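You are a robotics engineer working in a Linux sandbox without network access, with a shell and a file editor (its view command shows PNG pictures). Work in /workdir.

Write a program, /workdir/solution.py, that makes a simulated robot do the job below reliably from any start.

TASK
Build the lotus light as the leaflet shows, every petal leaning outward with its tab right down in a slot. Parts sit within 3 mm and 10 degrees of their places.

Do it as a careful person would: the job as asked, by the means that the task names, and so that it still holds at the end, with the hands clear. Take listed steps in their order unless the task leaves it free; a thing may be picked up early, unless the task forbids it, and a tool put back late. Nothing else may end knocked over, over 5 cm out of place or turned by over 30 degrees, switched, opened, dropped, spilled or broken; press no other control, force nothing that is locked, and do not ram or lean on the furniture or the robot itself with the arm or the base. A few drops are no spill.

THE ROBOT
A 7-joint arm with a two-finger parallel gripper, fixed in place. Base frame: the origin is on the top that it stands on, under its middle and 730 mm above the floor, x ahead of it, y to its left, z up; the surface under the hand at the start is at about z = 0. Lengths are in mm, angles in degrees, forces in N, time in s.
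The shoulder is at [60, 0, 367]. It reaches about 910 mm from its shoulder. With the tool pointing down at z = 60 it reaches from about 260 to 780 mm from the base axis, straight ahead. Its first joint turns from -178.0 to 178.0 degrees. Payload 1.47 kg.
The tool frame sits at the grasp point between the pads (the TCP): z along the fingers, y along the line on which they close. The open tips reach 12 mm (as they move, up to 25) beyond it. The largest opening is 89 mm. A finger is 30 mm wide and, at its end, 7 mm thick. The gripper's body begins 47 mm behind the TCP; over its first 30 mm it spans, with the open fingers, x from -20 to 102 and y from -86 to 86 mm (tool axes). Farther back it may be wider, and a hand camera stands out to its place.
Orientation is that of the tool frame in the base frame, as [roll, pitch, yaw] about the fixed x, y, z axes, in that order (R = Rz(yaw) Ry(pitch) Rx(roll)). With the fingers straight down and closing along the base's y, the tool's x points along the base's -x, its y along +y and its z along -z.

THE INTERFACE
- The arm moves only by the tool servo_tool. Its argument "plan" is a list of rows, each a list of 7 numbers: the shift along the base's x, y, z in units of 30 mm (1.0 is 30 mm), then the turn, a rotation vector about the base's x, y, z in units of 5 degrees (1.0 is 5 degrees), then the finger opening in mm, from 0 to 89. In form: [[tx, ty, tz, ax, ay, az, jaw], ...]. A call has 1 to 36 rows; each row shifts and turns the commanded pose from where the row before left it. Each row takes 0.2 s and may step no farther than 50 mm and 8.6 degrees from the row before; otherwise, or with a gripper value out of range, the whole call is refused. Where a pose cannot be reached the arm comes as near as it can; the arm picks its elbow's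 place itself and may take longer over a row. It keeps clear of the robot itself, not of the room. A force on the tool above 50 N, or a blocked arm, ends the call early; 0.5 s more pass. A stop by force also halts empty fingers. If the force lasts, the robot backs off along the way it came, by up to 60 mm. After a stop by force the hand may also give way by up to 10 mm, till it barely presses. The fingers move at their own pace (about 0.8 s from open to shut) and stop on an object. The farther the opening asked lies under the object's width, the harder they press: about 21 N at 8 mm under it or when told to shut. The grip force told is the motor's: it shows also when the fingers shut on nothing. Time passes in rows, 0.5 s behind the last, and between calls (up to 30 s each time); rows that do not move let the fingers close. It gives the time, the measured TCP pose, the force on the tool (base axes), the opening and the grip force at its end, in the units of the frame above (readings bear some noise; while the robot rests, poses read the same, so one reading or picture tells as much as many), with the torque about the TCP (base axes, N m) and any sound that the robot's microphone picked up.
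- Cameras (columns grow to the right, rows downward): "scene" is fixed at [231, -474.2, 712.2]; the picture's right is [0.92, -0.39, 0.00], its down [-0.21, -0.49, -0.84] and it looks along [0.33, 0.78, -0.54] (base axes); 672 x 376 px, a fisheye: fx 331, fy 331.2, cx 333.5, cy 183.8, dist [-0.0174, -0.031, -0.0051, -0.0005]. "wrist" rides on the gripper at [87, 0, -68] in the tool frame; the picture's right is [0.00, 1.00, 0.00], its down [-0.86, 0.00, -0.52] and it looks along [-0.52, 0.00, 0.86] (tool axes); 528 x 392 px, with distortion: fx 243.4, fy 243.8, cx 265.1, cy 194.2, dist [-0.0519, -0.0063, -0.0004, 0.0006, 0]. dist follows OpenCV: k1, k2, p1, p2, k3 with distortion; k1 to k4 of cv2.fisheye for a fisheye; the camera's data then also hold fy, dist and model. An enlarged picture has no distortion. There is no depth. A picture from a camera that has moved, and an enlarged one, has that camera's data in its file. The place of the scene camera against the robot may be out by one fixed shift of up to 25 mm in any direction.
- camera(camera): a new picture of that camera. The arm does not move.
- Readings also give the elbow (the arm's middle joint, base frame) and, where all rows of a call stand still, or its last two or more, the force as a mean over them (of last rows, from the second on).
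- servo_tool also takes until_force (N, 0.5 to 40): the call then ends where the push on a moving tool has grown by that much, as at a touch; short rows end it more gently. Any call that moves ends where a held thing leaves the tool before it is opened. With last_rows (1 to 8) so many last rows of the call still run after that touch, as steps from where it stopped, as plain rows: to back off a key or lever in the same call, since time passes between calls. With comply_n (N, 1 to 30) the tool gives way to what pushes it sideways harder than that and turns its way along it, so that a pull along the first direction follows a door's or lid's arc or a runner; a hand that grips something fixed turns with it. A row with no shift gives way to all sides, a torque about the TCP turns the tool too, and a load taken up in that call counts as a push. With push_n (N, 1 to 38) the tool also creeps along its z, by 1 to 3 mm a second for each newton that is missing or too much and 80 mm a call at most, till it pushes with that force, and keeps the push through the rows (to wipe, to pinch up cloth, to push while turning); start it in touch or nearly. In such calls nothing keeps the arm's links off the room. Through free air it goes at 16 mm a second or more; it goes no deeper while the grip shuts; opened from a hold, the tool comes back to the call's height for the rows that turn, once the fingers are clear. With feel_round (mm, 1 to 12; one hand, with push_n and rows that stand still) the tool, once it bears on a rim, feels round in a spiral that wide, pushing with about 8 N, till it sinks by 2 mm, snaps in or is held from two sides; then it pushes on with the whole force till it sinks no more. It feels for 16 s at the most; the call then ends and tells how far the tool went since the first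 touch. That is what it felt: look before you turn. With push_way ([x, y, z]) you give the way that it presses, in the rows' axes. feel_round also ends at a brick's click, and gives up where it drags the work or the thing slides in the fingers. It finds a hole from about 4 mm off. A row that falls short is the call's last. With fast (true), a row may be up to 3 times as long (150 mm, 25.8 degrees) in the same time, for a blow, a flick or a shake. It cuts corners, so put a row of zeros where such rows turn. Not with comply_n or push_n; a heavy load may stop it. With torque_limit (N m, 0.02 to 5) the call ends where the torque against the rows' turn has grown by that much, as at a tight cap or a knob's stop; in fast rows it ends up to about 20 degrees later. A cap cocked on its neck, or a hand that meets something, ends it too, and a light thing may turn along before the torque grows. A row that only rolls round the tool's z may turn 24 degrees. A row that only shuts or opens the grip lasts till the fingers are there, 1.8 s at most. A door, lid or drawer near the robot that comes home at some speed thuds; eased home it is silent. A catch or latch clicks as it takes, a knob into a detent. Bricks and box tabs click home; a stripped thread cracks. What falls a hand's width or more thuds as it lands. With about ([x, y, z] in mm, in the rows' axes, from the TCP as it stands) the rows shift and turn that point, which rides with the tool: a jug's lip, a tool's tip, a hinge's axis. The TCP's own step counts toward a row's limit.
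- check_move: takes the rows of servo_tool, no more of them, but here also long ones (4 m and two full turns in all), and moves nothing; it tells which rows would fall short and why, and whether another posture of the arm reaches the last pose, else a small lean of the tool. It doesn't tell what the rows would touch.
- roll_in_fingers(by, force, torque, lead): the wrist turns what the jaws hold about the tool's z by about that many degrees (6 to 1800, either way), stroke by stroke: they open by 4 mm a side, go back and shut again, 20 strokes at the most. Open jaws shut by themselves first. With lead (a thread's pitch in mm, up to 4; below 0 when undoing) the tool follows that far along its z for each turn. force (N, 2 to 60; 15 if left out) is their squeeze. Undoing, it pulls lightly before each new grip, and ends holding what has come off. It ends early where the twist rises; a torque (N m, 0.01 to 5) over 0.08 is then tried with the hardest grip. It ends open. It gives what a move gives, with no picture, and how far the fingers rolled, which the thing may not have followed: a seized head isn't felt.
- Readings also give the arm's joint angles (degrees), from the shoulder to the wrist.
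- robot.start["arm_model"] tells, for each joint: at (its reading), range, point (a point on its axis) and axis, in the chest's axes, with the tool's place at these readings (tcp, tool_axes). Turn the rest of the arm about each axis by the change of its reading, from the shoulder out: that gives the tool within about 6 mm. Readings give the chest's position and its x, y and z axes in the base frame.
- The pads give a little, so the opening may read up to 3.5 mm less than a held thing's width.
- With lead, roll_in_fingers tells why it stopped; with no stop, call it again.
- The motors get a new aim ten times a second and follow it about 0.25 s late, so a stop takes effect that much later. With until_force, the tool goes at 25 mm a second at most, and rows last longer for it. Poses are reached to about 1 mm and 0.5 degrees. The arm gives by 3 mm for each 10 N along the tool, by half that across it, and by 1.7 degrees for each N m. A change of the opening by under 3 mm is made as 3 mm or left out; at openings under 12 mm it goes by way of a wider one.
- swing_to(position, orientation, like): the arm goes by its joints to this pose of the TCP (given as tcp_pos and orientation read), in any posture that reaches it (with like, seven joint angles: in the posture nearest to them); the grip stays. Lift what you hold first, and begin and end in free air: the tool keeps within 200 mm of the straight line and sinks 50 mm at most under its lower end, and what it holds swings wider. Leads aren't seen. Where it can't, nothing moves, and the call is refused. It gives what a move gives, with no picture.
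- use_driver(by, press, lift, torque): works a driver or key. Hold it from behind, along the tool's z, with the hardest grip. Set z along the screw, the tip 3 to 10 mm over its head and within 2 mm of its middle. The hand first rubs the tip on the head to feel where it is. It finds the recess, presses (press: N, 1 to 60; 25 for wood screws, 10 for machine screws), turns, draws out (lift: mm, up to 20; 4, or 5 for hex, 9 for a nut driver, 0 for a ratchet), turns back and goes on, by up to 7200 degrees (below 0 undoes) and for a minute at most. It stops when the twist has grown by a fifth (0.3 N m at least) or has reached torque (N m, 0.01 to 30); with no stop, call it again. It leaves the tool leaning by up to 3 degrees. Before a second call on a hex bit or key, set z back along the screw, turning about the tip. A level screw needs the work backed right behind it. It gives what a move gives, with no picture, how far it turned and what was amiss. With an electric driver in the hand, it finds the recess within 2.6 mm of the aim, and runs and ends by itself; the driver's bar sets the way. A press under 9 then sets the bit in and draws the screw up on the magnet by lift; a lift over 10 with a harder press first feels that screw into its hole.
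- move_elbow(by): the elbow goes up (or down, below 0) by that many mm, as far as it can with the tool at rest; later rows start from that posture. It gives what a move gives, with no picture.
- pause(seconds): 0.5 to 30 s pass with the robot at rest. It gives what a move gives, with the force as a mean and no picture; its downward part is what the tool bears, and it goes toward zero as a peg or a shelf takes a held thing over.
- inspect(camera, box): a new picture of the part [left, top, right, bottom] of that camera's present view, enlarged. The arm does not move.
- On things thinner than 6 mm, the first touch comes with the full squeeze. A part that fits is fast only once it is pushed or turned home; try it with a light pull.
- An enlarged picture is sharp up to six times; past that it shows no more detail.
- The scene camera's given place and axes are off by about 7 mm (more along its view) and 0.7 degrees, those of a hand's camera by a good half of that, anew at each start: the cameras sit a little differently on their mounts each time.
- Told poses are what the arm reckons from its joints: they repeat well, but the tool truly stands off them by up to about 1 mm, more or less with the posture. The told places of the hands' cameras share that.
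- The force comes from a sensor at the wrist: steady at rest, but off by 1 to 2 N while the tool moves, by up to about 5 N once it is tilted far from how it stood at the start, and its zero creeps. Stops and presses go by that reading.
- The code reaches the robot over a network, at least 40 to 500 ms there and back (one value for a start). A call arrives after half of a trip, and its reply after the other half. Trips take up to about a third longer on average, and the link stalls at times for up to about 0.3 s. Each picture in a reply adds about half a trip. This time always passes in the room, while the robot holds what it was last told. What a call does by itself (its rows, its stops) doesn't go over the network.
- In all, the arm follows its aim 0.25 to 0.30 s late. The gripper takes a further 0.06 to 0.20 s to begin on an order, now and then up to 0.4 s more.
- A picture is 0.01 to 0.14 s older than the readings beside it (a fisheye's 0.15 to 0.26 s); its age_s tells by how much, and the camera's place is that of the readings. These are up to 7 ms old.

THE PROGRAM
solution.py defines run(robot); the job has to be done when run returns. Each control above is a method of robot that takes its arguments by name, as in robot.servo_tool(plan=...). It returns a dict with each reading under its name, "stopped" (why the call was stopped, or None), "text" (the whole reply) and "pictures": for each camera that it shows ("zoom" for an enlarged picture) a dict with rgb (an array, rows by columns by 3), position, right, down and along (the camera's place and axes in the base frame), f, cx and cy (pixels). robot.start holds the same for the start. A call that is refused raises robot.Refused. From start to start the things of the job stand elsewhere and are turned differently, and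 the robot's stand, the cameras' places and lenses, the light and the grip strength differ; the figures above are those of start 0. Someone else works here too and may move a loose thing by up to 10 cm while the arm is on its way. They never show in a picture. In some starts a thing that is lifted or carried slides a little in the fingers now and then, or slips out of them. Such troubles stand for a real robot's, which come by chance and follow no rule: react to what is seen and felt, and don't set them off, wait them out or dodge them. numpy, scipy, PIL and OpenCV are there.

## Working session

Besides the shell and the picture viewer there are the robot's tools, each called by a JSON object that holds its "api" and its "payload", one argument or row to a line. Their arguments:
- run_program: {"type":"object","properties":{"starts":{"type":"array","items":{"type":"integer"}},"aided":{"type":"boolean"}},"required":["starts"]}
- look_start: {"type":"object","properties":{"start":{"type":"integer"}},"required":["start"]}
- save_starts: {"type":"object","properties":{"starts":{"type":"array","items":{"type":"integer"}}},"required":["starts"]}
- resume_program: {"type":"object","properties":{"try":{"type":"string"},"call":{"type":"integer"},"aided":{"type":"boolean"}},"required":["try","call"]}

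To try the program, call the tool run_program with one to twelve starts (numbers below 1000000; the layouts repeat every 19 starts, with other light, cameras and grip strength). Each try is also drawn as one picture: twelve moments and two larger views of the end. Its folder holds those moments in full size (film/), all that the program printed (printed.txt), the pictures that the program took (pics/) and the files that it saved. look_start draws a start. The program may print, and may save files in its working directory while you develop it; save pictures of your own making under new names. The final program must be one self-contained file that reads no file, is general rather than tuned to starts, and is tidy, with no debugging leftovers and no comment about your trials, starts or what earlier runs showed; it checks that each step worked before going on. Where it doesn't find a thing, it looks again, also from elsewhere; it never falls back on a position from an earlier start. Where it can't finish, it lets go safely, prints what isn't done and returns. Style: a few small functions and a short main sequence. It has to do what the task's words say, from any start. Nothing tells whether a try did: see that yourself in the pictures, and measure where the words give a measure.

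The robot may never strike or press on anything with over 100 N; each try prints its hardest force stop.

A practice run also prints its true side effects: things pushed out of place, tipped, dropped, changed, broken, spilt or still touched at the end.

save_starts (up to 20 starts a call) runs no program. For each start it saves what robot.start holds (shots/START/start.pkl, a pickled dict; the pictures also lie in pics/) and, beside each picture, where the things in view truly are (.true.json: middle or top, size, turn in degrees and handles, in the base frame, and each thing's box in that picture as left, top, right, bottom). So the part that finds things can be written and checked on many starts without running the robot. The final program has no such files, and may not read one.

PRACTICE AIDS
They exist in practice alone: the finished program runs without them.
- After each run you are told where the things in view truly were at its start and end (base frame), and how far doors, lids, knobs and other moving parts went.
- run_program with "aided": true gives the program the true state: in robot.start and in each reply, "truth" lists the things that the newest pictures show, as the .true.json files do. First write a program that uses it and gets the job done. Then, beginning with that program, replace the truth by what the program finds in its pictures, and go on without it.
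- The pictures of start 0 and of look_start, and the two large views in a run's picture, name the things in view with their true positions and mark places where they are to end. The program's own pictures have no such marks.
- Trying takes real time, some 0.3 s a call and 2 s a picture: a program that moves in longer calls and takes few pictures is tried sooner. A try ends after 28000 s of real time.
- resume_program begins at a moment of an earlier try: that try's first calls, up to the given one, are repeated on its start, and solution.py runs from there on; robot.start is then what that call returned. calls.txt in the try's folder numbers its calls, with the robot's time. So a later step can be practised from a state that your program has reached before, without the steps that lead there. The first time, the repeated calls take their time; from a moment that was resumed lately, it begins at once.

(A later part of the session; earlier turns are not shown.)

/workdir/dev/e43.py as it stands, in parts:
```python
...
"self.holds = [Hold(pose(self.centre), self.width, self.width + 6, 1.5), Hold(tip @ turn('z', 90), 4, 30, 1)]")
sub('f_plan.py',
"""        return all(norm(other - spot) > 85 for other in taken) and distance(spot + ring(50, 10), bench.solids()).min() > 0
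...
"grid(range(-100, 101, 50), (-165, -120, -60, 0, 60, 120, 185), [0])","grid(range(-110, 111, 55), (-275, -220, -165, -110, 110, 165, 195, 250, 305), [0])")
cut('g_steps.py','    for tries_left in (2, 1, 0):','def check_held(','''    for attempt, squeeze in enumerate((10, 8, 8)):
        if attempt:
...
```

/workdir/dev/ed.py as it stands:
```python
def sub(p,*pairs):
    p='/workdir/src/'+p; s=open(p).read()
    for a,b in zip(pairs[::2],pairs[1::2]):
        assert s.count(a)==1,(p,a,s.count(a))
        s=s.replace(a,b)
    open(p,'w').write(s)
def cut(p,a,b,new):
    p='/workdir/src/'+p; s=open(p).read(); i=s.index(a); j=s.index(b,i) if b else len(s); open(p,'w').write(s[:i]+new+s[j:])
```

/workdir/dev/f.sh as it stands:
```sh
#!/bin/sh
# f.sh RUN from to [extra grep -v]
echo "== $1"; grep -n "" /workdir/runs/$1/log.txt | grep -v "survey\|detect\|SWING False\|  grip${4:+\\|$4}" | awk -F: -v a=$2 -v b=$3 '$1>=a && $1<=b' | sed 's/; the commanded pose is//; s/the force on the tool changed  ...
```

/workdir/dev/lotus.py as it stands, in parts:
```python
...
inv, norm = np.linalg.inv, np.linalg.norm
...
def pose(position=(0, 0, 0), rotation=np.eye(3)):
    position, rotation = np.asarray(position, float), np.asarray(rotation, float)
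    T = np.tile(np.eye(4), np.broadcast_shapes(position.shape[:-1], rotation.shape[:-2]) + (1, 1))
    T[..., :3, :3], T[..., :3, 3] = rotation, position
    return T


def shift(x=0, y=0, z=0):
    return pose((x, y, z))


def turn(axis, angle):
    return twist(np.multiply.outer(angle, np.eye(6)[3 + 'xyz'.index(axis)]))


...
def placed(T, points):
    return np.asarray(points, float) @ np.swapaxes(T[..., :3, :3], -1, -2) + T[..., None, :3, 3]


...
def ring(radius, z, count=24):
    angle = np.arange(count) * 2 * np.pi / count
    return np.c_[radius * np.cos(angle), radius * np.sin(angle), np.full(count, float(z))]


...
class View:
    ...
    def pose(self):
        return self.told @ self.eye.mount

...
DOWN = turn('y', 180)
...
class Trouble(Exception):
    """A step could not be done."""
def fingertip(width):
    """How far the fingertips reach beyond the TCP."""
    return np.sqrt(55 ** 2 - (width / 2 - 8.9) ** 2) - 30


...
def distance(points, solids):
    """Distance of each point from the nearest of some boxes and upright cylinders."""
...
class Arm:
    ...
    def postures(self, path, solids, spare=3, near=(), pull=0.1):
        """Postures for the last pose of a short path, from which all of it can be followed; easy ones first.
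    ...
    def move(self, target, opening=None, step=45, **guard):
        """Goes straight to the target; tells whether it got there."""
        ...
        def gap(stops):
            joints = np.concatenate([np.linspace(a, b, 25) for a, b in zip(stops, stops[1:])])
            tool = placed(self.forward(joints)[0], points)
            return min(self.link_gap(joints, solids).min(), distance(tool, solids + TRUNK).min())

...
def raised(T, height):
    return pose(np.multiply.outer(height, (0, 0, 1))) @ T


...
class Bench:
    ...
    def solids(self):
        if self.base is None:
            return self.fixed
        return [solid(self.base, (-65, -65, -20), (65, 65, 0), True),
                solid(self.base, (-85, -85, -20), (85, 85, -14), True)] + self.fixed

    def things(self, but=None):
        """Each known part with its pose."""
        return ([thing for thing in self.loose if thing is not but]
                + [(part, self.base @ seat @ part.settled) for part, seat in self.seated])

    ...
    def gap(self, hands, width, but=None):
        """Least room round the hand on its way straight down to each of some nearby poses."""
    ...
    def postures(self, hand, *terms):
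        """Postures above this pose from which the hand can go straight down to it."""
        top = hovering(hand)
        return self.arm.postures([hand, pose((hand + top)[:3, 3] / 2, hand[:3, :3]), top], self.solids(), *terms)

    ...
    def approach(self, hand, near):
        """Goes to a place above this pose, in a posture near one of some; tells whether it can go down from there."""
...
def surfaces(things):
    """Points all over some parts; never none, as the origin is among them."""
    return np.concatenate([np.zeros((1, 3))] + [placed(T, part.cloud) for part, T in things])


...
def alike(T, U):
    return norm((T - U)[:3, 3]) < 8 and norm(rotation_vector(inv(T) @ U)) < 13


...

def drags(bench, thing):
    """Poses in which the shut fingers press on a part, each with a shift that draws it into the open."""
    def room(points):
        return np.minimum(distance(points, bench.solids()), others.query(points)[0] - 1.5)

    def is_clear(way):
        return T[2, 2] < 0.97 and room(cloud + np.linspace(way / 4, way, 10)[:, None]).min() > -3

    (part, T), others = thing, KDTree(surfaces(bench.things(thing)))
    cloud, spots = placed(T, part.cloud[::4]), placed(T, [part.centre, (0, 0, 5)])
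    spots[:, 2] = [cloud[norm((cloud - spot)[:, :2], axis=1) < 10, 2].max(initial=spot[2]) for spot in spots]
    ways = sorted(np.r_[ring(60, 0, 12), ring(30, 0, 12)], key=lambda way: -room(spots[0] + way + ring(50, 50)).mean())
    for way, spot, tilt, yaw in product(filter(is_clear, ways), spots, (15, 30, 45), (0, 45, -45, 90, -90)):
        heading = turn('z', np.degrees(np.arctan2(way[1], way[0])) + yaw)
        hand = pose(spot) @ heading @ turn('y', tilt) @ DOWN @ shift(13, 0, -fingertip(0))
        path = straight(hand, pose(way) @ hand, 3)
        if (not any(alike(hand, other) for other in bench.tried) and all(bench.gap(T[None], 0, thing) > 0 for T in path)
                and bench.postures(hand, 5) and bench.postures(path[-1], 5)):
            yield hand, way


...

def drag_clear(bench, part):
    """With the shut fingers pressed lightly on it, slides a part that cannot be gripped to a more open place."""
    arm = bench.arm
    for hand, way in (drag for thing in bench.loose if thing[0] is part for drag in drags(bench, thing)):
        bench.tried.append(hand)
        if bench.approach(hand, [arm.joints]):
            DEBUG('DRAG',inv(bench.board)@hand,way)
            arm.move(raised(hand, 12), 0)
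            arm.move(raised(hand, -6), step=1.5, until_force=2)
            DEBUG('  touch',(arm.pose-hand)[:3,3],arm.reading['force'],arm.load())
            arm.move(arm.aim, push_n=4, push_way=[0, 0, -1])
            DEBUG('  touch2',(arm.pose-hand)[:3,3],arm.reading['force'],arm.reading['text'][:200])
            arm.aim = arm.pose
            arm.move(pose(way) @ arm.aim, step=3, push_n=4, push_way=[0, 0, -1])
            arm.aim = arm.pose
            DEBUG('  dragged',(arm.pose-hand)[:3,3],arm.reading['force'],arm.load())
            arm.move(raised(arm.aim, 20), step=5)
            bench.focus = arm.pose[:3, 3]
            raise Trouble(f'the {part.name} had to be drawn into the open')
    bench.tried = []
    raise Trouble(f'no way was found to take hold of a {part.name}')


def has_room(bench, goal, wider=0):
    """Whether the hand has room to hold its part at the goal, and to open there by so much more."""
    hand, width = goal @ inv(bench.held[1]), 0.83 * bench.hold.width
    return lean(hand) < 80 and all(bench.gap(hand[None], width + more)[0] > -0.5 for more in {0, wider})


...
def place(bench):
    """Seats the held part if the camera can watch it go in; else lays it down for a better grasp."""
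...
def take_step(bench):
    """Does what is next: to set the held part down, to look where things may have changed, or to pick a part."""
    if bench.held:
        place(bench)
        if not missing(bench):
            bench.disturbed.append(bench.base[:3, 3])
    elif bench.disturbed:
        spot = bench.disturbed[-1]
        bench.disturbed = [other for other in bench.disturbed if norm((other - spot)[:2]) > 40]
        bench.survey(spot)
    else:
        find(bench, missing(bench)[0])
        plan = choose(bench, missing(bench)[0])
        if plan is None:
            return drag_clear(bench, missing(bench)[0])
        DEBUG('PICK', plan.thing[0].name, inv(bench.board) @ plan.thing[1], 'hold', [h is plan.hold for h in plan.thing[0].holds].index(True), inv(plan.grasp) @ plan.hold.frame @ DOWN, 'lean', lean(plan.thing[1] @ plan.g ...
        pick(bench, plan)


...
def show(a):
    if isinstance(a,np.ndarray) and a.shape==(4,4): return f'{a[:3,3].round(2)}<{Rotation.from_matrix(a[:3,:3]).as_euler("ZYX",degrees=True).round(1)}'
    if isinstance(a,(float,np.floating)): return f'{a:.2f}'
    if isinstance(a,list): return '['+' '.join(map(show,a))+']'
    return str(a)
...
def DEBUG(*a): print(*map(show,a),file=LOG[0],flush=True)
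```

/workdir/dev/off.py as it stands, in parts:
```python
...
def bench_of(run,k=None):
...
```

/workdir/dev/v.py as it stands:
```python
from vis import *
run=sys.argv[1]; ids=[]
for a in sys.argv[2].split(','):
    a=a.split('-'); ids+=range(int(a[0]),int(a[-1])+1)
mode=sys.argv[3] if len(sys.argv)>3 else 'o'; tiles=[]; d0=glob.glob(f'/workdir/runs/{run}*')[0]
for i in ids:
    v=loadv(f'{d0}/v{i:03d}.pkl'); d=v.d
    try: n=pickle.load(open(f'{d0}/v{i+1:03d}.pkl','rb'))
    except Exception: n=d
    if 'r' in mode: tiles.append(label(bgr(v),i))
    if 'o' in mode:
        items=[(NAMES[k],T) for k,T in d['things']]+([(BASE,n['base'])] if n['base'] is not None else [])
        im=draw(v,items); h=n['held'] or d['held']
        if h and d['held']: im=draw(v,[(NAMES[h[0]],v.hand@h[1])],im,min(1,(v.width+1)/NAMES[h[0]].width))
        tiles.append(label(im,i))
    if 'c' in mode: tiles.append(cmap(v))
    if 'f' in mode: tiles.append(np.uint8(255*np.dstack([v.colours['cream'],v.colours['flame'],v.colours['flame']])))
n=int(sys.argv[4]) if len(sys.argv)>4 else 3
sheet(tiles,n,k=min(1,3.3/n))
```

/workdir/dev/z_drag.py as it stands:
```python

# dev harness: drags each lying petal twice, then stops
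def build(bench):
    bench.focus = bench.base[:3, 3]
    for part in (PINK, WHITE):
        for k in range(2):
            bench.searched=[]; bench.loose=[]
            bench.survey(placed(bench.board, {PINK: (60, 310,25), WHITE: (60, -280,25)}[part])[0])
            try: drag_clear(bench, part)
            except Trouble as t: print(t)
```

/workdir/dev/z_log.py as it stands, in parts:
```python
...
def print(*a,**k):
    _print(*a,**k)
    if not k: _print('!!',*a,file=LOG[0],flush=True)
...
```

{"api": "run_program", "payload": {
  "starts": [12]
}}

```text
start 12: the program ran to its end; ended at 224 s after 108 calls; force stops 0; side effects: none; picture: runs/035_start12/film.png
truly, at the start (base frame, mm): electric tea light middle [441.0, 116.0, 25.0], turned -45.0 degrees; pink lotus petal middle [-16.0, 333.0, 40.0], turned -45.0 degrees; pink lotus petal middle [44.0, 422.0, 22.0], turned 117.0 degrees; pink lotus petal middle [139.0, 477.0, 12.0], turned -131.0 degrees; pink lotus petal middle [93.0, 287.0, 40.0], turned -45.0 degrees; pink lotus petal middle [157.0, 351.0, 40.0], turned -45.0 degrees; white lotus petal middle [469.0, -153.0, 45.0], turned -45.0 degrees; white lotus petal middle [533.0, -89.0, 45.0], turned -45.0 degrees; white lotus petal middle [691.0, 56.0, 4.0], turned 31.0 degrees; white lotus petal middle [431.0, -50.0, 45.0], turned -45.0 degrees; white lotus petal middle [494.0, 13.0, 45.0], turned -45.0 degrees; lotus leaflet middle [487.0, 346.0, 133.0], turned -45.0 degrees; lotus project board middle [300.0, 158.0, 11.0], turned -45.0 degrees; lotus base middle [275.0, 134.0, 16.0], turned -45.0 degrees
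truly, at the end (base frame, mm): electric tea light middle [441.0, 116.0, 25.0], turned -45.0 degrees; pink lotus petal middle [-16.0, 333.0, 40.0], turned -45.0 degrees; pink lotus petal middle [62.0, 438.0, 22.0], turned 118.0 degrees; pink lotus petal middle [139.0, 477.0, 12.0], turned -131.0 degrees; pink lotus petal middle [93.0, 287.0, 40.0], turned -45.0 degrees; pink lotus petal middle [157.0, 351.0, 40.0], turned -45.0 degrees; white lotus petal middle [470.0, -153.0, 45.0], turned -45.0 degrees; white lotus petal middle [533.0, -89.0, 45.0], turned -45.0 degrees; white lotus petal middle [708.0, 52.0, 4.0], turned 33.0 degrees; white lotus petal middle [431.0, -50.0, 45.0], turned -45.0 degrees; white lotus petal middle [494.0, 13.0, 45.0], turned -45.0 degrees; lotus leaflet middle [487.0, 346.0, 133.0], turned -45.0 degrees
the pink petal had to be drawn into the open
the pink petal had to be drawn into the open
the white petal had to be drawn into the open
the white petal had to be drawn into the open
Not in place: tea light, pink petal, pink petal, pink petal, pink petal, pink petal, white petal, white petal, white petal, white petal, white petal.
```

```bash
cd /workdir; grep -h "DRAG\|touch\|dragged\|  move" runs/035_start12/log.txt | cut -c1-200;  grep -h "survey" runs/035_start12/log.txt | grep -o "petal \[[^]]*\]<\[[^]]*\]" | grep -v "<\[ *-\?[89][0-9]\.[0-9]* *[0-3]\."
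```

```text
DRAG [  2.81 376.01  54.95]<[135.4 -15.  180. ] [30.  0.  0.]
  move 77.00 short by [0.16 0.18 1.55] stopped in row 13: the force on the tool changed by as much as was ask []
  touch [ 0.16  0.18 -4.45] [-0.10 0.20 0.60] -0.50
  touch2 [ 0.16  0.28 -4.55] [-0.10 -0.50 2.60] t: 79.1
  dragged [30.96 -0.02 -5.15] [-1.00 0.00 2.40] -2.09
DRAG [ 15.02 355.51  54.57]<[-134.6  -15.   180. ] [ 0. 30.  0.]
  move 118.90 short by [0.33 0.39 2.43] stopped in row 13: the force on the tool changed by as much as was ask []
  touch [ 0.33  0.39 -3.57] [0.10 -0.10 0.60] -0.46
  touch2 [ 0.23  0.29 -3.87] [0.00 -0.90 2.60] t: 121.0
  dragged [-0.67 29.49 -4.27] [-0.70 -1.60 3.00] -2.91
DRAG [ 203.03 -351.57   33.78]<[-179.7  -15.   180. ] [30.  0.  0.]
  move 160.20 short by [-0.23  0.13  6.42] stopped in row 9: the force on the tool changed by as much as was aske []
  touch [-0.23  0.13  0.42] [-0.20 0.00 0.20] -0.18
  touch2 [0.17 0.13 0.22] [-0.80 -0.10 2.10] t: 162.2
  move 165.10 short by [ 0.1  0.1 -5.1]  []
  dragged [30.27  0.23 -4.88] [-2.30 0.10 3.80] -3.48
  move 168.00 short by [-0.2 -0.1 -2. ]  []
  move 170.20 short by [-0.82  0.44 -1.8 ]  []
DRAG [ 220.95 -354.33   33.56]<[  60.4  -15.  -180. ] [ 51.96 -30.     0.  ]
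  move 212.20 short by [0.04 0.1  2.64] stopped in row 12: the force on the tool changed by as much as was ask []
  touch [ 0.04  0.1  -3.36] [-0.10 0.20 0.30] -0.26
  touch2 [ 0.24 -0.1  -3.56] [-0.40 0.00 1.60] t: 214.3
  move 219.10 short by [ 0.64  0.6  -2.9 ]  []
  dragged [ 52.84 -29.5   -6.46] [-2.80 0.60 4.00] -4.77
  move 222.00 short by [ 0.3  0.6 -1.9]  []
petal [ -2.12 339.    18.68]<[72.3 32.9 -2. ]
petal [138.45 347.35  17.49]<[-175.5   47.5  -23.6]
petal [  8.07 327.84  18.85]<[70.3 33.8 -0.3]
petal [138.57 347.11  17.55]<[-175.6   47.2  -23.7]
petal [ 180.53 -344.37    6.05]<[-10.1  72.6   4. ]
petal [ 189.13 -352.41    5.99]<[-10.2  72.9   4.4]
```

```bash
cd /workdir/dev; python - <<'E'
from ed import *
cut('f_plan.py',"def drags(",None,'''def pushes(bench, thing):
    """Paths along which the shut fingers can sweep a lying part toward the open, the most open first."""
    def room(points):
        return np.minimum(distance(points, bench.solids()), others.query(points)[0] - 1.5)

    def is_clear(way):
        return T[2, 2] < 0.97 and room(cloud + np.linspace(way / 4, way, 10)[:, None]).min() > -3

    (part, T), others = thing, KDTree(surfaces(bench.things(thing)))
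    cloud, middle = placed(T, part.cloud[::4]), placed(T, part.centre / 2)[0]
    ways = sorted(np.r_[ring(60, 0, 12), ring(30, 0, 12)], key=lambda way: -room(middle + way + ring(50, 50)).mean())
    for way, height, tilt, side in product(filter(is_clear, ways), (2.5, 7, 14), (0, 25, 45), (90, -90)):
        lane = shift(*middle[:2], cloud[:, 2].min() + height) @ turn('z', np.degrees(np.arctan2(way[1], way[0])))
        along, across, up = placed(inv(lane), cloud).T
        rear = along[(np.abs(across) < 16) & (up > 0)].min(initial=0)
        hand = turn('z', side) @ turn('y', tilt) @ DOWN @ shift(15 * (tilt > 0), 0, -fingertip(0))
        path = lane @ pose(np.linspace((rear - 14, 0, 0), (rear - 7 + norm(way), 0, 0), 5)) @ hand
        if (not any(alike(path[0], other) for other in bench.tried) and bench.gap(path[:1], 0) > 0.6
                and all(bench.gap(stop[None], 0, thing) > 0.6 for stop in path[1:])
                and bench.postures(path[0], 5) and bench.postures(path[-1], 5)):
            yield path
''')
cut('g_steps.py',"def drag_clear(","def has_room(",'''def push_clear(bench, part):
    """Pushes a part that cannot be gripped where it lies to a more open place."""
    arm = bench.arm
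    for path in (path for thing in bench.loose if thing[0] is part for path in pushes(bench, thing)):
        bench.tried.append(path[0])
        if bench.approach(path[0], [arm.joints]):
            DEBUG('PUSH', inv(bench.board) @ path[0], inv(bench.board) @ path[-1])
            arm.move(raised(path[0], 40), 0)
            if arm.move(path[0], until_force=3):
                arm.move(path[-1], step=5, until_force=3)
            bench.focus = arm.pose[:3, 3]
            arm.move(raised(arm.aim, 40), step=12)
            raise Trouble(f'the {part.name} had to be pushed into the open')
    bench.tried = []
    raise Trouble(f'no way was found to take hold of a {part.name}')


''')
sub('g_steps.py',"return drag_clear(","return push_clear(")
E
sed -i 's/drag_clear/push_clear/' z_drag.py; sh build.sh z_drag.py; cat > t39.py <<'E'
from off import *
import lotus; lotus.DEBUG=lambda *a:None
b=bench_of(sys.argv[1],int(sys.argv[2]))
for thing in b.loose:
    t0=time.process_time(); D=list(islice(pushes(b,thing),2))
    if thing[1][2,2]<.97: print(thing[0].name,show(inv(b.board)@thing[1]),[(show(inv(b.board)@p[0]),(inv(b.board)@p[-1])[:2,3].round()) for p in D],round(time.process_time()-t0,2))
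E
python t39.py 033_start13 283;python t39.py 033_start12 158; python t39.py 033_start17 163; python t39.py 033_start17 72
```

```text
white petal [62.2 60.8 15.7]<[ 127.8  -62.4 -179.1] [('[ 29.43 126.19  36.27]<[-150.  -45. -180.]', array([48., 94.])), ('[ 59.65 122.12  36.27]<[-180.  -45. -180.]', array([60., 85.]))] 9.28
white petal [ 179.77 -341.45    6.17]<[-6.7 73.2  7.7] [('[ 171.59 -322.62   31.3 ]<[-134.9   -0.  -180. ]', array([ 219., -370.])), ('[ 171.59 -322.62   31.3 ]<[ 45.1   0.  180. ]', array([ 219., -370.]))] 0.41
pink petal [156.51  57.93  23.26]<[ 157.9  -32.5 -170.1] [('[148.34  31.56  37.28]<[-164.9   -0.  -180. ]', array([131.,  96.])), ('[148.34  31.56  44.28]<[-164.9   -0.  -180. ]', array([131.,  96.]))] 0.5
pink petal [-27.96 315.48  19.13]<[60.1 35.7 -0.1] [('[ 30.95 330.13  33.75]<[  89.7    0.  -180. ]', array([-36., 330.])), ('[ 30.95 330.13  33.75]<[-90.3  -0.  180. ]', array([-36., 330.]))] 0.92
pink petal [-27.75 315.05  18.34]<[60.6 35.4 -0.2] [('[ 30.89 329.76  32.93]<[  89.7    0.  -180. ]', array([-36., 330.])), ('[ 30.89 329.76  32.93]<[-90.3  -0.  180. ]', array([-36., 330.]))] 0.81
pink petal [146.85 401.76  13.42]<[-154.2   33.7  -30.5] [('[ 83.53 392.36  36.36]<[  89.7  -25.  -180. ]', array([151., 392.])), ('[ 83.53 392.36  43.36]<[  89.7  -25.  -180. ]', array([151., 392.]))] 0.32
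pink petal [31.8  73.76 18.22]<[ 176.9  -53.7 -155.4] [('[35.89 39.23 42.61]<[ 29.7 -25.  180. ]', array([ 3., 97.])), ('[27.3  34.33 42.04]<[ 29.7 -45.  180. ]', array([-6., 93.]))] 0.61
pink petal [108.17  43.93  16.04]<[88.5 51.8  0.3] [('[108.51  17.99  33.03]<[ -0.3   0.  180. ]', array([109.,  85.])), ('[108.51  17.99  33.03]<[ 179.7   -0.  -180. ]', array([109.,  85.]))] 0.3
```

{"api": "run_program", "payload": {
  "starts": [12]
}}

```text
start 12: the program ran to its end; ended at 204 s after 94 calls; force stops 0; side effects: none; picture: runs/036_start12/film.png
truly, at the start (base frame, mm): electric tea light middle [441.0, 116.0, 25.0], turned -45.0 degrees; pink lotus petal middle [-16.0, 333.0, 40.0], turned -45.0 degrees; pink lotus petal middle [44.0, 422.0, 22.0], turned 117.0 degrees; pink lotus petal middle [139.0, 477.0, 12.0], turned -131.0 degrees; pink lotus petal middle [93.0, 287.0, 40.0], turned -45.0 degrees; pink lotus petal middle [157.0, 351.0, 40.0], turned -45.0 degrees; white lotus petal middle [469.0, -153.0, 45.0], turned -45.0 degrees; white lotus petal middle [533.0, -89.0, 45.0], turned -45.0 degrees; white lotus petal middle [691.0, 56.0, 4.0], turned 31.0 degrees; white lotus petal middle [431.0, -50.0, 45.0], turned -45.0 degrees; white lotus petal middle [494.0, 13.0, 45.0], turned -45.0 degrees; lotus leaflet middle [487.0, 346.0, 133.0], turned -45.0 degrees; lotus project board middle [300.0, 158.0, 11.0], turned -45.0 degrees; lotus base middle [275.0, 134.0, 16.0], turned -45.0 degrees
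truly, at the end (base frame, mm): electric tea light middle [441.0, 116.0, 25.0], turned -45.0 degrees; pink lotus petal middle [-16.0, 333.0, 40.0], turned -45.0 degrees; pink lotus petal middle [46.0, 390.0, 21.0], turned 135.0 degrees; pink lotus petal middle [139.0, 477.0, 12.0], turned -131.0 degrees; pink lotus petal middle [93.0, 287.0, 40.0], turned -45.0 degrees; pink lotus petal middle [157.0, 351.0, 40.0], turned -45.0 degrees; white lotus petal middle [470.0, -153.0, 45.0], turned -45.0 degrees; white lotus petal middle [533.0, -89.0, 45.0], turned -45.0 degrees; white lotus petal middle [701.0, 57.0, 4.0], turned 29.0 degrees; white lotus petal middle [431.0, -50.0, 45.0], turned -45.0 degrees; white lotus petal middle [494.0, 13.0, 45.0], turned -45.0 degrees; lotus leaflet middle [487.0, 346.0, 133.0], turned -45.0 degrees; lotus project board middle [300.0, 158.0, 11.0], turned -45.0 degrees; lotus base middle [275.0, 134.0, 16.0], turned -45.0 degrees
the pink petal had to be pushed into the open
the pink petal had to be pushed into the open
the white petal had to be pushed into the open
the white petal had to be pushed into the open
Not in place: tea light, pink petal, pink petal, pink petal, pink petal, pink petal, white petal, white petal, white petal, white petal, white petal.
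```

```bash
cd /workdir; grep -h "PUSH\|  move" runs/036_start12/log.txt | cut -c1-200;  grep -h "survey" runs/036_start12/log.txt | grep -o "petal \[[^]]*\]<\[[^]]*\]" | grep -v "<\[ *-\?[89][0-9]\.[0-9]* *[0-3]\."
```

```text
PUSH [ 42.66 341.36  48.51]<[-104.6  -25.   180. ] [  6.86 350.7   48.51]<[-104.6  -25.   180. ]
PUSH [  3.65 428.15  37.42]<[165.4  -0.  180. ] [ -5.67 392.34  37.42]<[165.4  -0.  180. ]
  move 130.60 short by [-0.85  1.05  0.68] stopped in row 8: the force on the tool changed by as much as was aske []
PUSH [ 172.46 -325.57   31.73]<[-134.7    0.   180. ] [ 220.09 -372.68   31.73]<[-134.7    0.   180. ]
  move 163.90 short by [-57.86  -0.22   0.67] stopped in row 4: the force on the tool changed by as much as was aske []
PUSH [ 168.51 -344.37   31.35]<[-104.7    0.   180. ] [ 204.3  -353.72   31.35]<[-104.7    0.   180. ]
  move 201.50 short by [-20.7  -12.01   0.55] stopped in row 5: the force on the tool changed by as much as was aske []
petal [ -2.14 338.97  18.68]<[72.3 32.9 -2. ]
petal [138.51 347.3   17.5 ]<[-175.5   47.5  -23.7]
petal [-15.63 348.24  18.65]<[79.2 32.8 -1.5]
petal [138.69 347.01  17.55]<[-175.8   47.2  -23.7]
petal [ 180.74 -344.39    6.14]<[-8.7 72.4  5.5]
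petal [ 183.5  -347.71    6.  ]<[-11.7  73.    5.3]
```

```bash
cd /workdir/dev; python - <<'E'
from ed import *
sub('g_steps.py',"arm.move(path[-1], step=5, until_force=3)","arm.move(path[-1], step=5, until_force=8)")
E
cd ..; sh dev/f.sh 033_start13 630 680 "reach\|  leg" ; sh dev/f.sh 033_start16 515 560 "reach\|  leg\|sits"
```

```text
== 033_start13
630:photo 157 1340.80 [ 318.9 -148.1 93.9]<[178.3 6.7 180. ]
631: held [ 0.75 0.01 -0.91]<[-1.1 -0.4 -0.4] 0.69 34.00 3.90
632: base [ 0.06 -0.48 0.09]<[-0.1 -0. 0. ] 0.96
633: foot [-0.47 1.13 10.45]<[-1.2 -0.4 -0.3] [2.10 0.90 -0.80]
635:photo 158 1342.80 [ 318.5 -148.8 85.4]<[179.4 6.3 179.6]
636: held [-0.32 -0.1 0.42]<[ 0.6 0.1 -0.1] 0.62 34.00 4.10
637: base [-0.07 -0. -0.14]<[ 0. -0. -0.] 0.94
638: foot [-1.37 0.81 2.49]<[0.5 0.1 0. ] [1.90 0.90 -0.70]
640:photo 159 1344.60 [ 319. -149.6 85.5]<[178.9 6.3 179.6]
641: held [-0.02 0.03 0.01]<[0.4 0. 0.2] 0.57 34.00 3.70
642: base [-0.09 0.16 0.05]<[-0. -0. 0.] 0.95
643: foot [-0.73 0.12 2.55]<[0.4 0.2 0.2] [1.80 0.90 -0.50]
645:photo 160 1347.20 [ 319.6 -149.3 79.2]<[178.3 6.4 179.6]
646: held [-0.74 0.03 0.26]<[-0.1 1.7 0.1] 0.57 34.00 3.50
647: base [0.16 0.11 0.11]<[-0. -0. 0.] 0.97
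648: foot [-1.11 0.28 -3.59]<[-0.3 1.8 0.3] [1.90 0.80 -0.90]
649: move 1349.90 short by [-0.39 0. 2.67] stopped in row 4: force
651:photo 161 1349.90 [ 318.5 -149.3 69.9]<[178.4 8.2 179.6]
652: held [0.07 0.12 0.25]<[ 1.5 -0.1 1. ] 0.46 34.00 3.40
653:!! Looking again: the white petal could not be made out in the fingers.
655:photo 162 1354.50 [ 318.7 -149.3 144.2]<[178.4 8.2 179.6]
656: held [-0.32 -0.02 0.6 ]<[ 0.6 -0.4 0.3] 0.69 34.00 3.50
658:place white petal [ 3.66 -0.22 42.33]<[ 178.3 -7.9 -179.6] True True
660:photo 163 1358.30 [ 319.8 -148.9 144. ]<[ 178.4 7.4 -179.7]
661: held [-0.06 -0.04 0.2 ]<[-0.1 0.5 -0.1] 0.71 34.00 3.80
662:photo 164 1358.30 [ 319.8 -148.9 144. ]<[ 178.4 7.4 -179.7]
663: base [-0.18 0.02 0.04]<[ 0.1 -0. 0. ] 0.92
665:photo 165 1362.90 [ 319.6 -149. 94. ]<[ 178.5 8. -179.8]
666: held [ 0.21 -0.07 -0.25]<[-0.2 -0.6 -0.3] 0.66 34.00 3.50
667: base [ 0.2 0.04 -0.09]<[-0. 0. 0.] 0.96
668: foot [ 0.21 -0.28 11.87]<[-0. -0.2 -0.5] [2.00 0.80 -0.70]
670:photo 166 1364.90 [ 319.9 -148.9 84.6]<[178.4 7.7 179.9]
671: held [-0.02 0. -0.11]<[-0.1 -0. -0.1] 0.60 34.00 3.30
672: base [-0.23 -0.43 -0.1 ]<[ 0. -0. 0.] 0.96
673: foot [0.09 0.45 2.44]<[-0.1 0. -0.3] [2.00 0.90 -0.60]
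675:photo 167 1367.50 [ 319.6 -149.8 77.8]<[178.6 7.5 179.7]
676: held [-1.16 0.03 0.44]<[0.1 4.1 0.2] 0.51 34.00 4.10
677:!! Looking again: the white petal could not be made out in the fingers.
679:photo 168 1371.90 [ 320.2 -149.7 143.9]<[178.7 7.5 179.8]
680: held [-0.48 0.11 0.34]<[-0.1 0.4 0.4] 0.67 34.00 3.30
== 033_start16
515: foot [ -1.29 -0.49 -11.24]<[-0. 3.1 -0.4] [0.60 0.30 -0.80]
517:photo 128 952.50 [224.3 1.4 76.8]<[ -1.1 31.6 179.2]
518: held [-0.23 -0.01 -0.26]<[ 0.4 -0.8 0.4] 0.82 48.00 2.30
519: base [0.01 0.38 0.04]<[ 0.2 -0. 0. ] 0.91
520: foot [-0.85 0.08 2.31]<[-0.3 -0.5 0.6] [0.10 0.30 -0.50]
522:photo 129 954.40 [223.6 1. 70. ]<[ -0.8 31.2 179.6]
523: held [-0.35 0.06 0.43]<[-0.2 1.1 -0.1] 0.81 48.00 2.20
524: base [-0.13 0. 0.02]<[ 0.1 0. -0. ] 0.92
525: foot [-1.16 0.05 -4.02]<[-0.4 1. 0.2] [0.40 0.20 -0.50]
526: move 956.30 short by [-0.37 0.32 1.43] stopped in row 4: force
528:photo 130 956.30 [222.9 1.1 60.1]<[ -0.7 31.7 179.8]
529: held [-0.58 0.02 2.1 ]<[ 0.1 2.4 -0.1] 0.82 48.00 2.20
530: base [ 0.15 -0.25 -0.12]<[ 0. 0. -0.] 0.90
531: foot [ -0.91 -0.17 -11.75]<[-0.4 2.9 -0. ] [0.80 0.10 -0.70]
532:!! Looking again: the pink petal has slid in the fingers.
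534:photo 131 960.20 [222.9 0.8 133.2]<[ -0.8 31.7 179.8]
535: held [ 0.59 0.03 -1.07]<[ 0.2 -1.6 0.2] 0.79 48.00 2.70
537:place pink petal [24.3 -0.33 23.51]<[ 179.3 -33. -179.5] True True
539:photo 132 962.80 [223.5 1. 135.3]<[ -0.2 33. 179.8]
540: held [ 0.15 0.03 -0.08]<[-0.1 -0.1 0. ] 0.79 48.00 2.30
541:photo 133 962.80 [223.5 1. 135.3]<[ -0.2 33. 179.8]
542: base [-0.11 0.35 -0.1 ]<[-0.1 0. 0. ] 0.96
544:photo 134 966.30 [223.9 0.7 85. ]<[ -0.2 33. 179.9]
545: held [-0.68 0. 0.48]<[0.4 0.7 0.3] 0.74 48.00 2.80
546: base [-0.07 -0.19 0.12]<[-0. 0. 0.] 0.91
547: foot [-1.68 0.36 12.23]<[0.7 0.6 0.4] [0.30 0.20 -0.50]
549:photo 135 967.60 [223. 1. 75.]<[ -0.5 33.9 -179.7]
550: held [-0.04 -0.01 -0.03]<[-0.1 -0.4 0.2] 0.81 48.00 2.60
551: base [-0.06 -0.05 0.01]<[-0.1 -0. -0. ] 0.88
552: foot [ 0.22 -0.1 2.07]<[ 0.2 -0.6 0.3] [0.20 0.40 -0.50]
554:photo 136 969.50 [222.6 1. 69. ]<[ -0.3 33.2 -179.4]
555: held [-1.07 -0.02 1.6 ]<[-0.2 3. -0.5] 0.77 48.00 2.40
556: base [0.09 0.08 0.02]<[-0. -0. 0.] 0.88
557: foot [-1.81 -0.32 -2.24]<[ 0.1 3.1 -0.5] [0.30 0.40 -0.60]
558:!! Looking again: the pink petal has slid in the fingers.
560:photo 137 973.00 [222.2 0.1 132.3]<[ -0.3 33.1 -179.4]
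```

```bash
cd /workdir; python dev/v.py 033_start13 157,160,161,167 roc 3
```

```text
(no output)
```

View /tmp/m1.png

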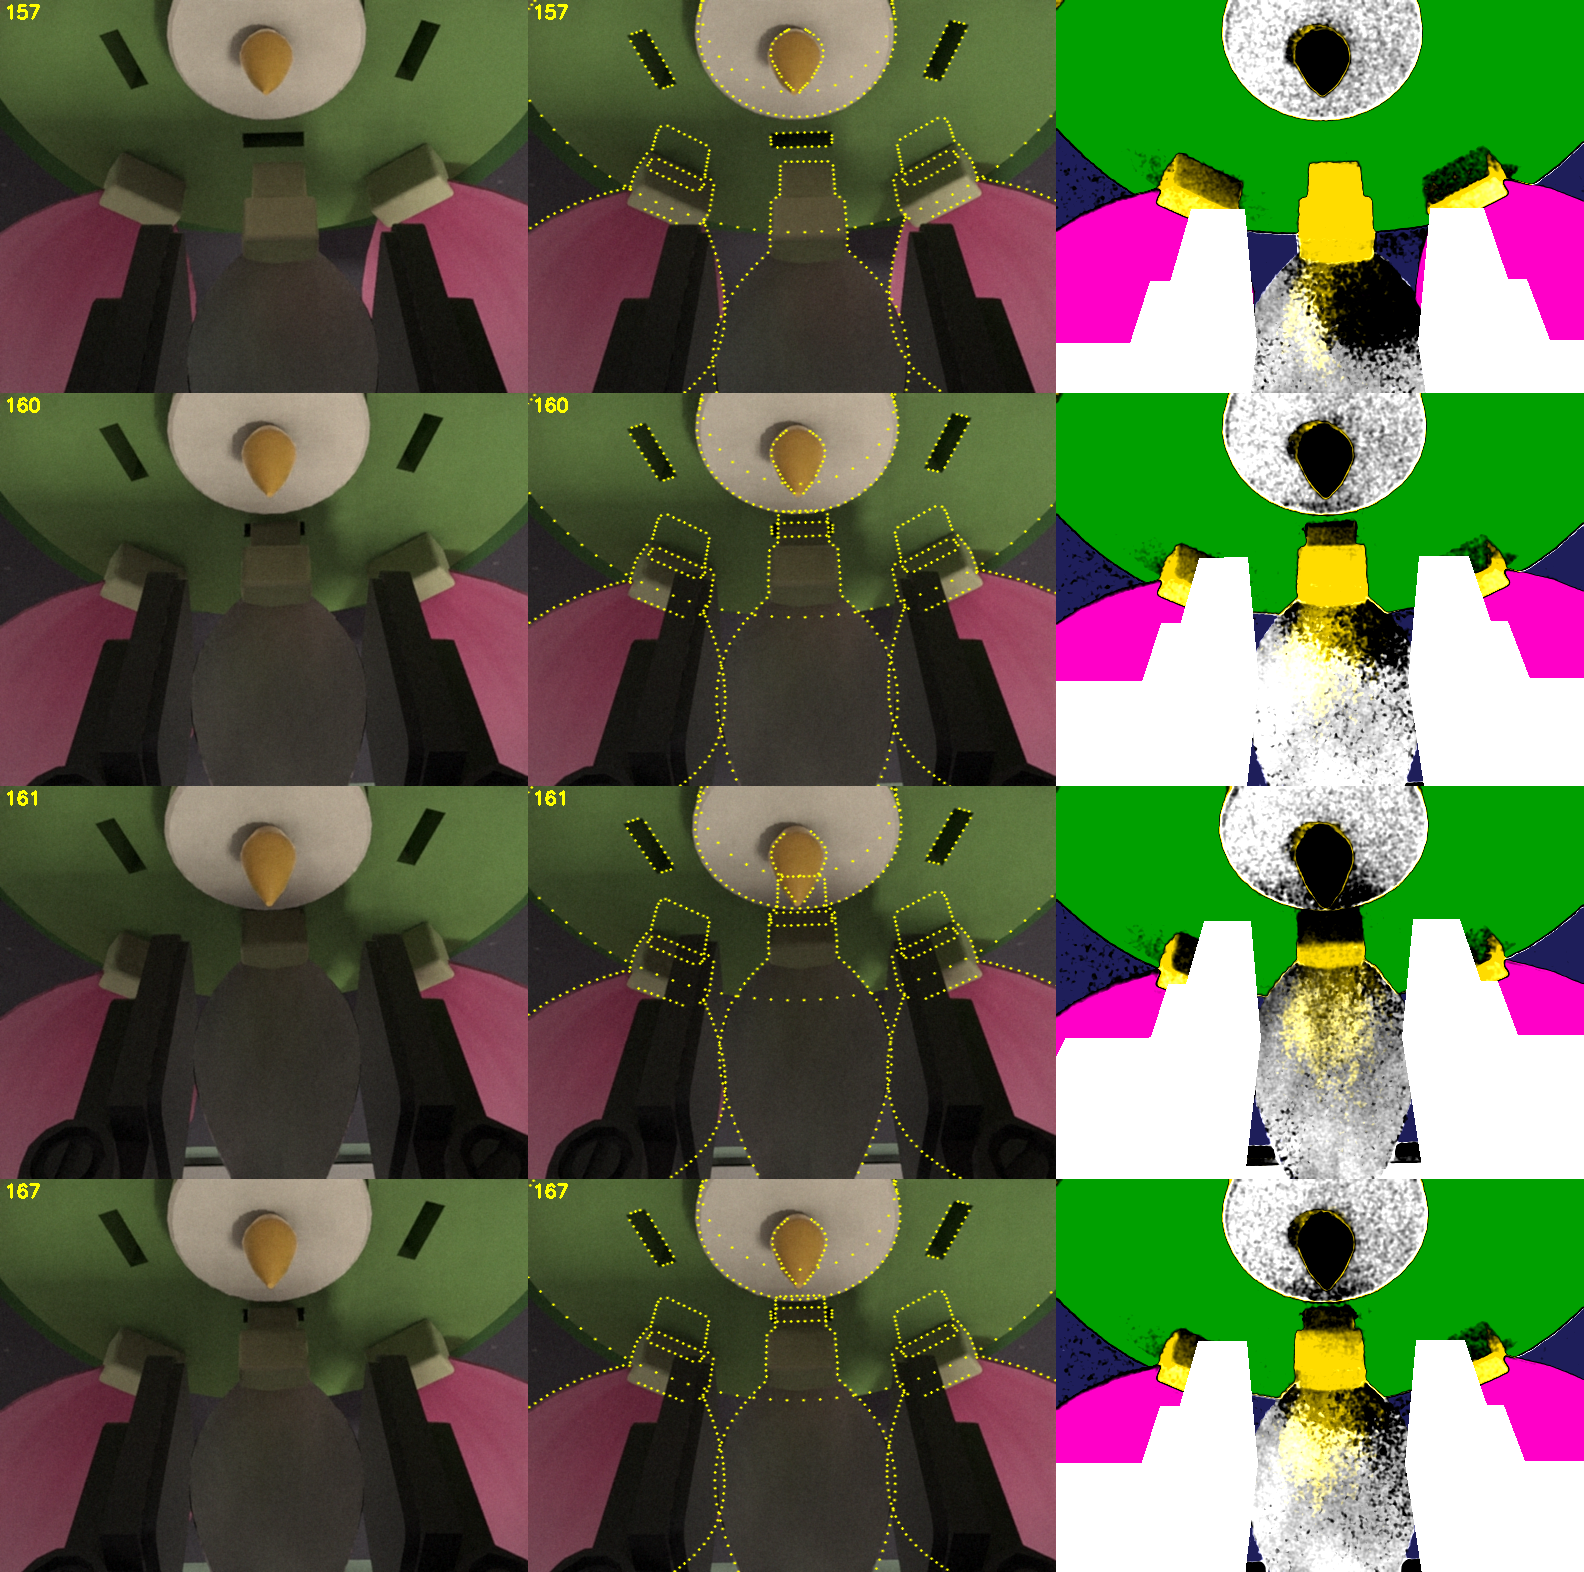

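```bash
cd /workdir/dev; cat > t40.py <<'E'
import glob,re,sys,collections,numpy as np
for d in sorted(glob.glob('/workdir/runs/0*')):
    n=int(d.split('/')[-1][:3])
    if n<int(sys.argv[1]): continue
    try: L=open(d+'/log.txt').read()
    except: continue
    Q=collections.defaultdict(list); R=collections.defaultdict(list); S=collections.defaultdict(list); V=collections.defaultdict(list)
    for blk in L.split('PICK ')[1:]:
        q=[float(x) for x in re.findall(r'  held \[.*?\]<\[.*?\] ([\d.]+)',blk)]; Q[blk[:1]]+=q
        R[blk[:1]]+=[b/a for a,b in zip(q,q[1:]) if a>.5]
        V[blk[:1]]+=[float(x) for x in re.findall(r'  seen \[.*?\]<\[.*?\] ([\d.]+)',blk)]
    for p,x in re.findall(r'  sits (\w).*?\]<\[.*?\] ([\d.]+)',L): S[p].append(float(x))
    if Q: print(d[-11:],*[f"{k}: held {min(Q[k],default=0):.2f}/{np.median(Q[k]):.2f} r{min(R[k],default=0):.2f} seen {min(V[k]):.2f} sits {min(S[k],default=0):.2f}/{np.median(S[k] or [0]):.2f} |" for k in Q if Q[k]])
E
python t40.py 27 2>/dev/null
```

```text
/027_start0 t: held 0.65/0.76 r1.01 seen 0.79 sits 0.76/0.78 | p: held 0.62/0.70 r0.86 seen 0.77 sits 0.73/0.84 | w: held 0.65/0.79 r0.83 seen 0.74 sits 0.74/0.81 |
027_start15 t: held 0.67/0.70 r0.99 seen 0.81 sits 0.81/0.84 | p: held 0.67/0.84 r0.87 seen 0.80 sits 0.81/0.86 | w: held 0.61/0.82 r0.84 seen 0.73 sits 0.76/0.82 |
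/027_start9 t: held 0.64/0.71 r0.97 seen 0.78 sits 0.88/0.89 | p: held 0.71/0.83 r0.89 seen 0.79 sits 0.84/0.88 | w: held 0.63/0.81 r0.83 seen 0.74 sits 0.75/0.85 |
/028_start1 t: held 0.71/0.78 r1.01 seen 0.85 sits 0.90/0.90 | p: held 0.74/0.86 r0.83 seen 0.79 sits 0.84/0.86 |
/028_start2 t: held 0.64/0.74 r1.00 seen 0.78 sits 0.91/0.91 | p: held 0.65/0.84 r0.82 seen 0.77 sits 0.81/0.83 |
/028_start3 t: held 0.72/0.78 r1.03 seen 0.83 sits 0.88/0.88 | p: held 0.75/0.82 r0.87 seen 0.80 sits 0.87/0.88 |
/028_start4 t: held 0.71/0.73 r0.99 seen 0.83 sits 0.91/0.91 | p: held 0.74/0.84 r0.87 seen 0.80 sits 0.82/0.84 |
/029_start1 t: held 0.76/0.78 r0.99 seen 0.85 sits 0.88/0.90 | p: held 0.78/0.84 r0.87 seen 0.78 sits 0.83/0.88 | w: held 0.78/0.85 r0.92 seen 0.77 sits 0.77/0.89 |
/029_start2 t: held 0.64/0.74 r1.00 seen 0.71 sits 0.91/0.91 | p: held 0.73/0.86 r0.90 seen 0.79 sits 0.80/0.85 | w: held 0.69/0.83 r0.85 seen 0.73 sits 0.78/0.82 |
/029_start3 t: held 0.70/0.77 r0.99 seen 0.84 sits 0.88/0.88 | p: held 0.79/0.85 r0.89 seen 0.75 sits 0.83/0.86 | w: held 0.80/0.88 r0.94 seen 0.71 sits 0.72/0.89 |
/029_start4 t: held 0.71/0.71 r0.94 seen 0.81 sits 0.69/0.74 | p: held 0.53/0.83 r0.77 seen 0.79 sits 0.64/0.74 | w: held 0.71/0.87 r0.88 seen 0.72 sits 0.65/0.73 |
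030_start10 t: held 0.63/0.67 r0.99 seen 0.82 sits 0.84/0.87 | p: held 0.72/0.82 r0.87 seen 0.79 sits 0.84/0.89 | w: held 0.73/0.84 r0.92 seen 0.76 sits 0.75/0.84 |
030_start11 t: held 0.72/0.76 r1.03 seen 0.84 sits 0.88/0.90 | p: held 0.77/0.87 r0.90 seen 0.73 sits 0.80/0.87 | w: held 0.65/0.85 r0.76 seen 0.74 sits 0.72/0.87 |
/030_start5 t: held 0.67/0.75 r0.97 seen 0.83 sits 0.62/0.68 | p: held 0.64/0.83 r0.79 seen 0.67 sits 0.26/0.71 | w: held 0.84/0.88 r0.97 seen 0.75 sits 0.56/0.70 |
/030_start6 t: held 0.68/0.75 r0.91 seen 0.83 sits 0.79/0.83 | p: held 0.56/0.81 r0.81 seen 0.77 sits 0.15/0.84 | w: held 0.69/0.84 r0.88 seen 0.73 sits 0.72/0.83 |
/030_start7 t: held 0.72/0.83 r1.00 seen 0.82 sits 0.82/0.85 | p: held 0.68/0.88 r0.88 seen 0.78 sits 0.80/0.85 | w: held 0.75/0.84 r0.87 seen 0.74 sits 0.77/0.83 |
/030_start8 t: held 0.66/0.69 r0.97 seen 0.84 sits 0.77/0.80 | p: held 0.40/0.83 r0.87 seen 0.77 sits 0.72/0.81 | w: held 0.75/0.83 r0.88 seen 0.75 sits 0.68/0.81 |
031_start12 t: held 0.50/0.72 r1.01 seen 0.83 sits 0.87/0.88 | p: held 0.52/0.78 r0.80 seen 0.57 sits 0.16/0.86 |
031_start13 t: held 0.45/0.47 r0.68 seen 0.81 sits 0.00/0.00 |
031_start14 t: held 0.50/0.50 r0.00 seen 0.84 sits 0.00/0.00 |
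031_start16 t: held 0.51/0.73 r0.69 seen 0.84 sits 0.66/0.89 | p: held 0.47/0.81 r0.64 seen 0.66 sits 0.84/0.92 |
031_start17 t: held 0.46/0.70 r1.01 seen 0.83 sits 0.85/0.86 | p: held 0.53/0.71 r0.84 seen 0.63 sits 0.12/0.94 |
031_start18 t: held 0.47/0.48 r0.00 seen 0.82 sits 0.00/0.00 |
032_start14 t: held 0.46/0.56 r0.97 seen 0.79 sits 0.92/0.92 | p: held 0.66/0.78 r0.85 seen 0.68 sits 0.84/0.92 | w: held 0.60/0.80 r0.85 seen 0.73 sits 0.71/0.88 |
032_start18 t: held 0.56/0.61 r0.86 seen 0.75 sits 0.88/0.90 | p: held 0.69/0.83 r0.83 seen 0.77 sits 0.82/0.93 | w: held 0.68/0.81 r0.86 seen 0.75 sits 0.73/0.84 |
033_start12 t: held 0.33/0.53 r1.01 seen 0.56 sits 0.89/0.90 | p: held 0.70/0.81 r0.87 seen 0.56 sits 0.81/0.86 |
033_start13 t: held 0.59/0.59 r0.00 seen 0.70 sits 0.88/0.89 | p: held 0.67/0.79 r0.88 seen 0.70 sits 0.61/0.91 | w: held 0.46/0.74 r0.81 seen 0.74 sits 0.75/0.80 |
033_start16 t: held 0.45/0.54 r0.00 seen 0.69 sits 0.64/0.90 | p: held 0.64/0.82 r0.84 seen 0.62 sits 0.86/0.92 | w: held 0.70/0.84 r0.84 seen 0.76 sits 0.78/0.84 |
033_start17 t: held 0.55/0.62 r0.89 seen 0.68 sits 0.87/0.87 | p: held 0.69/0.80 r0.81 seen 0.79 sits 0.83/0.94 |
```

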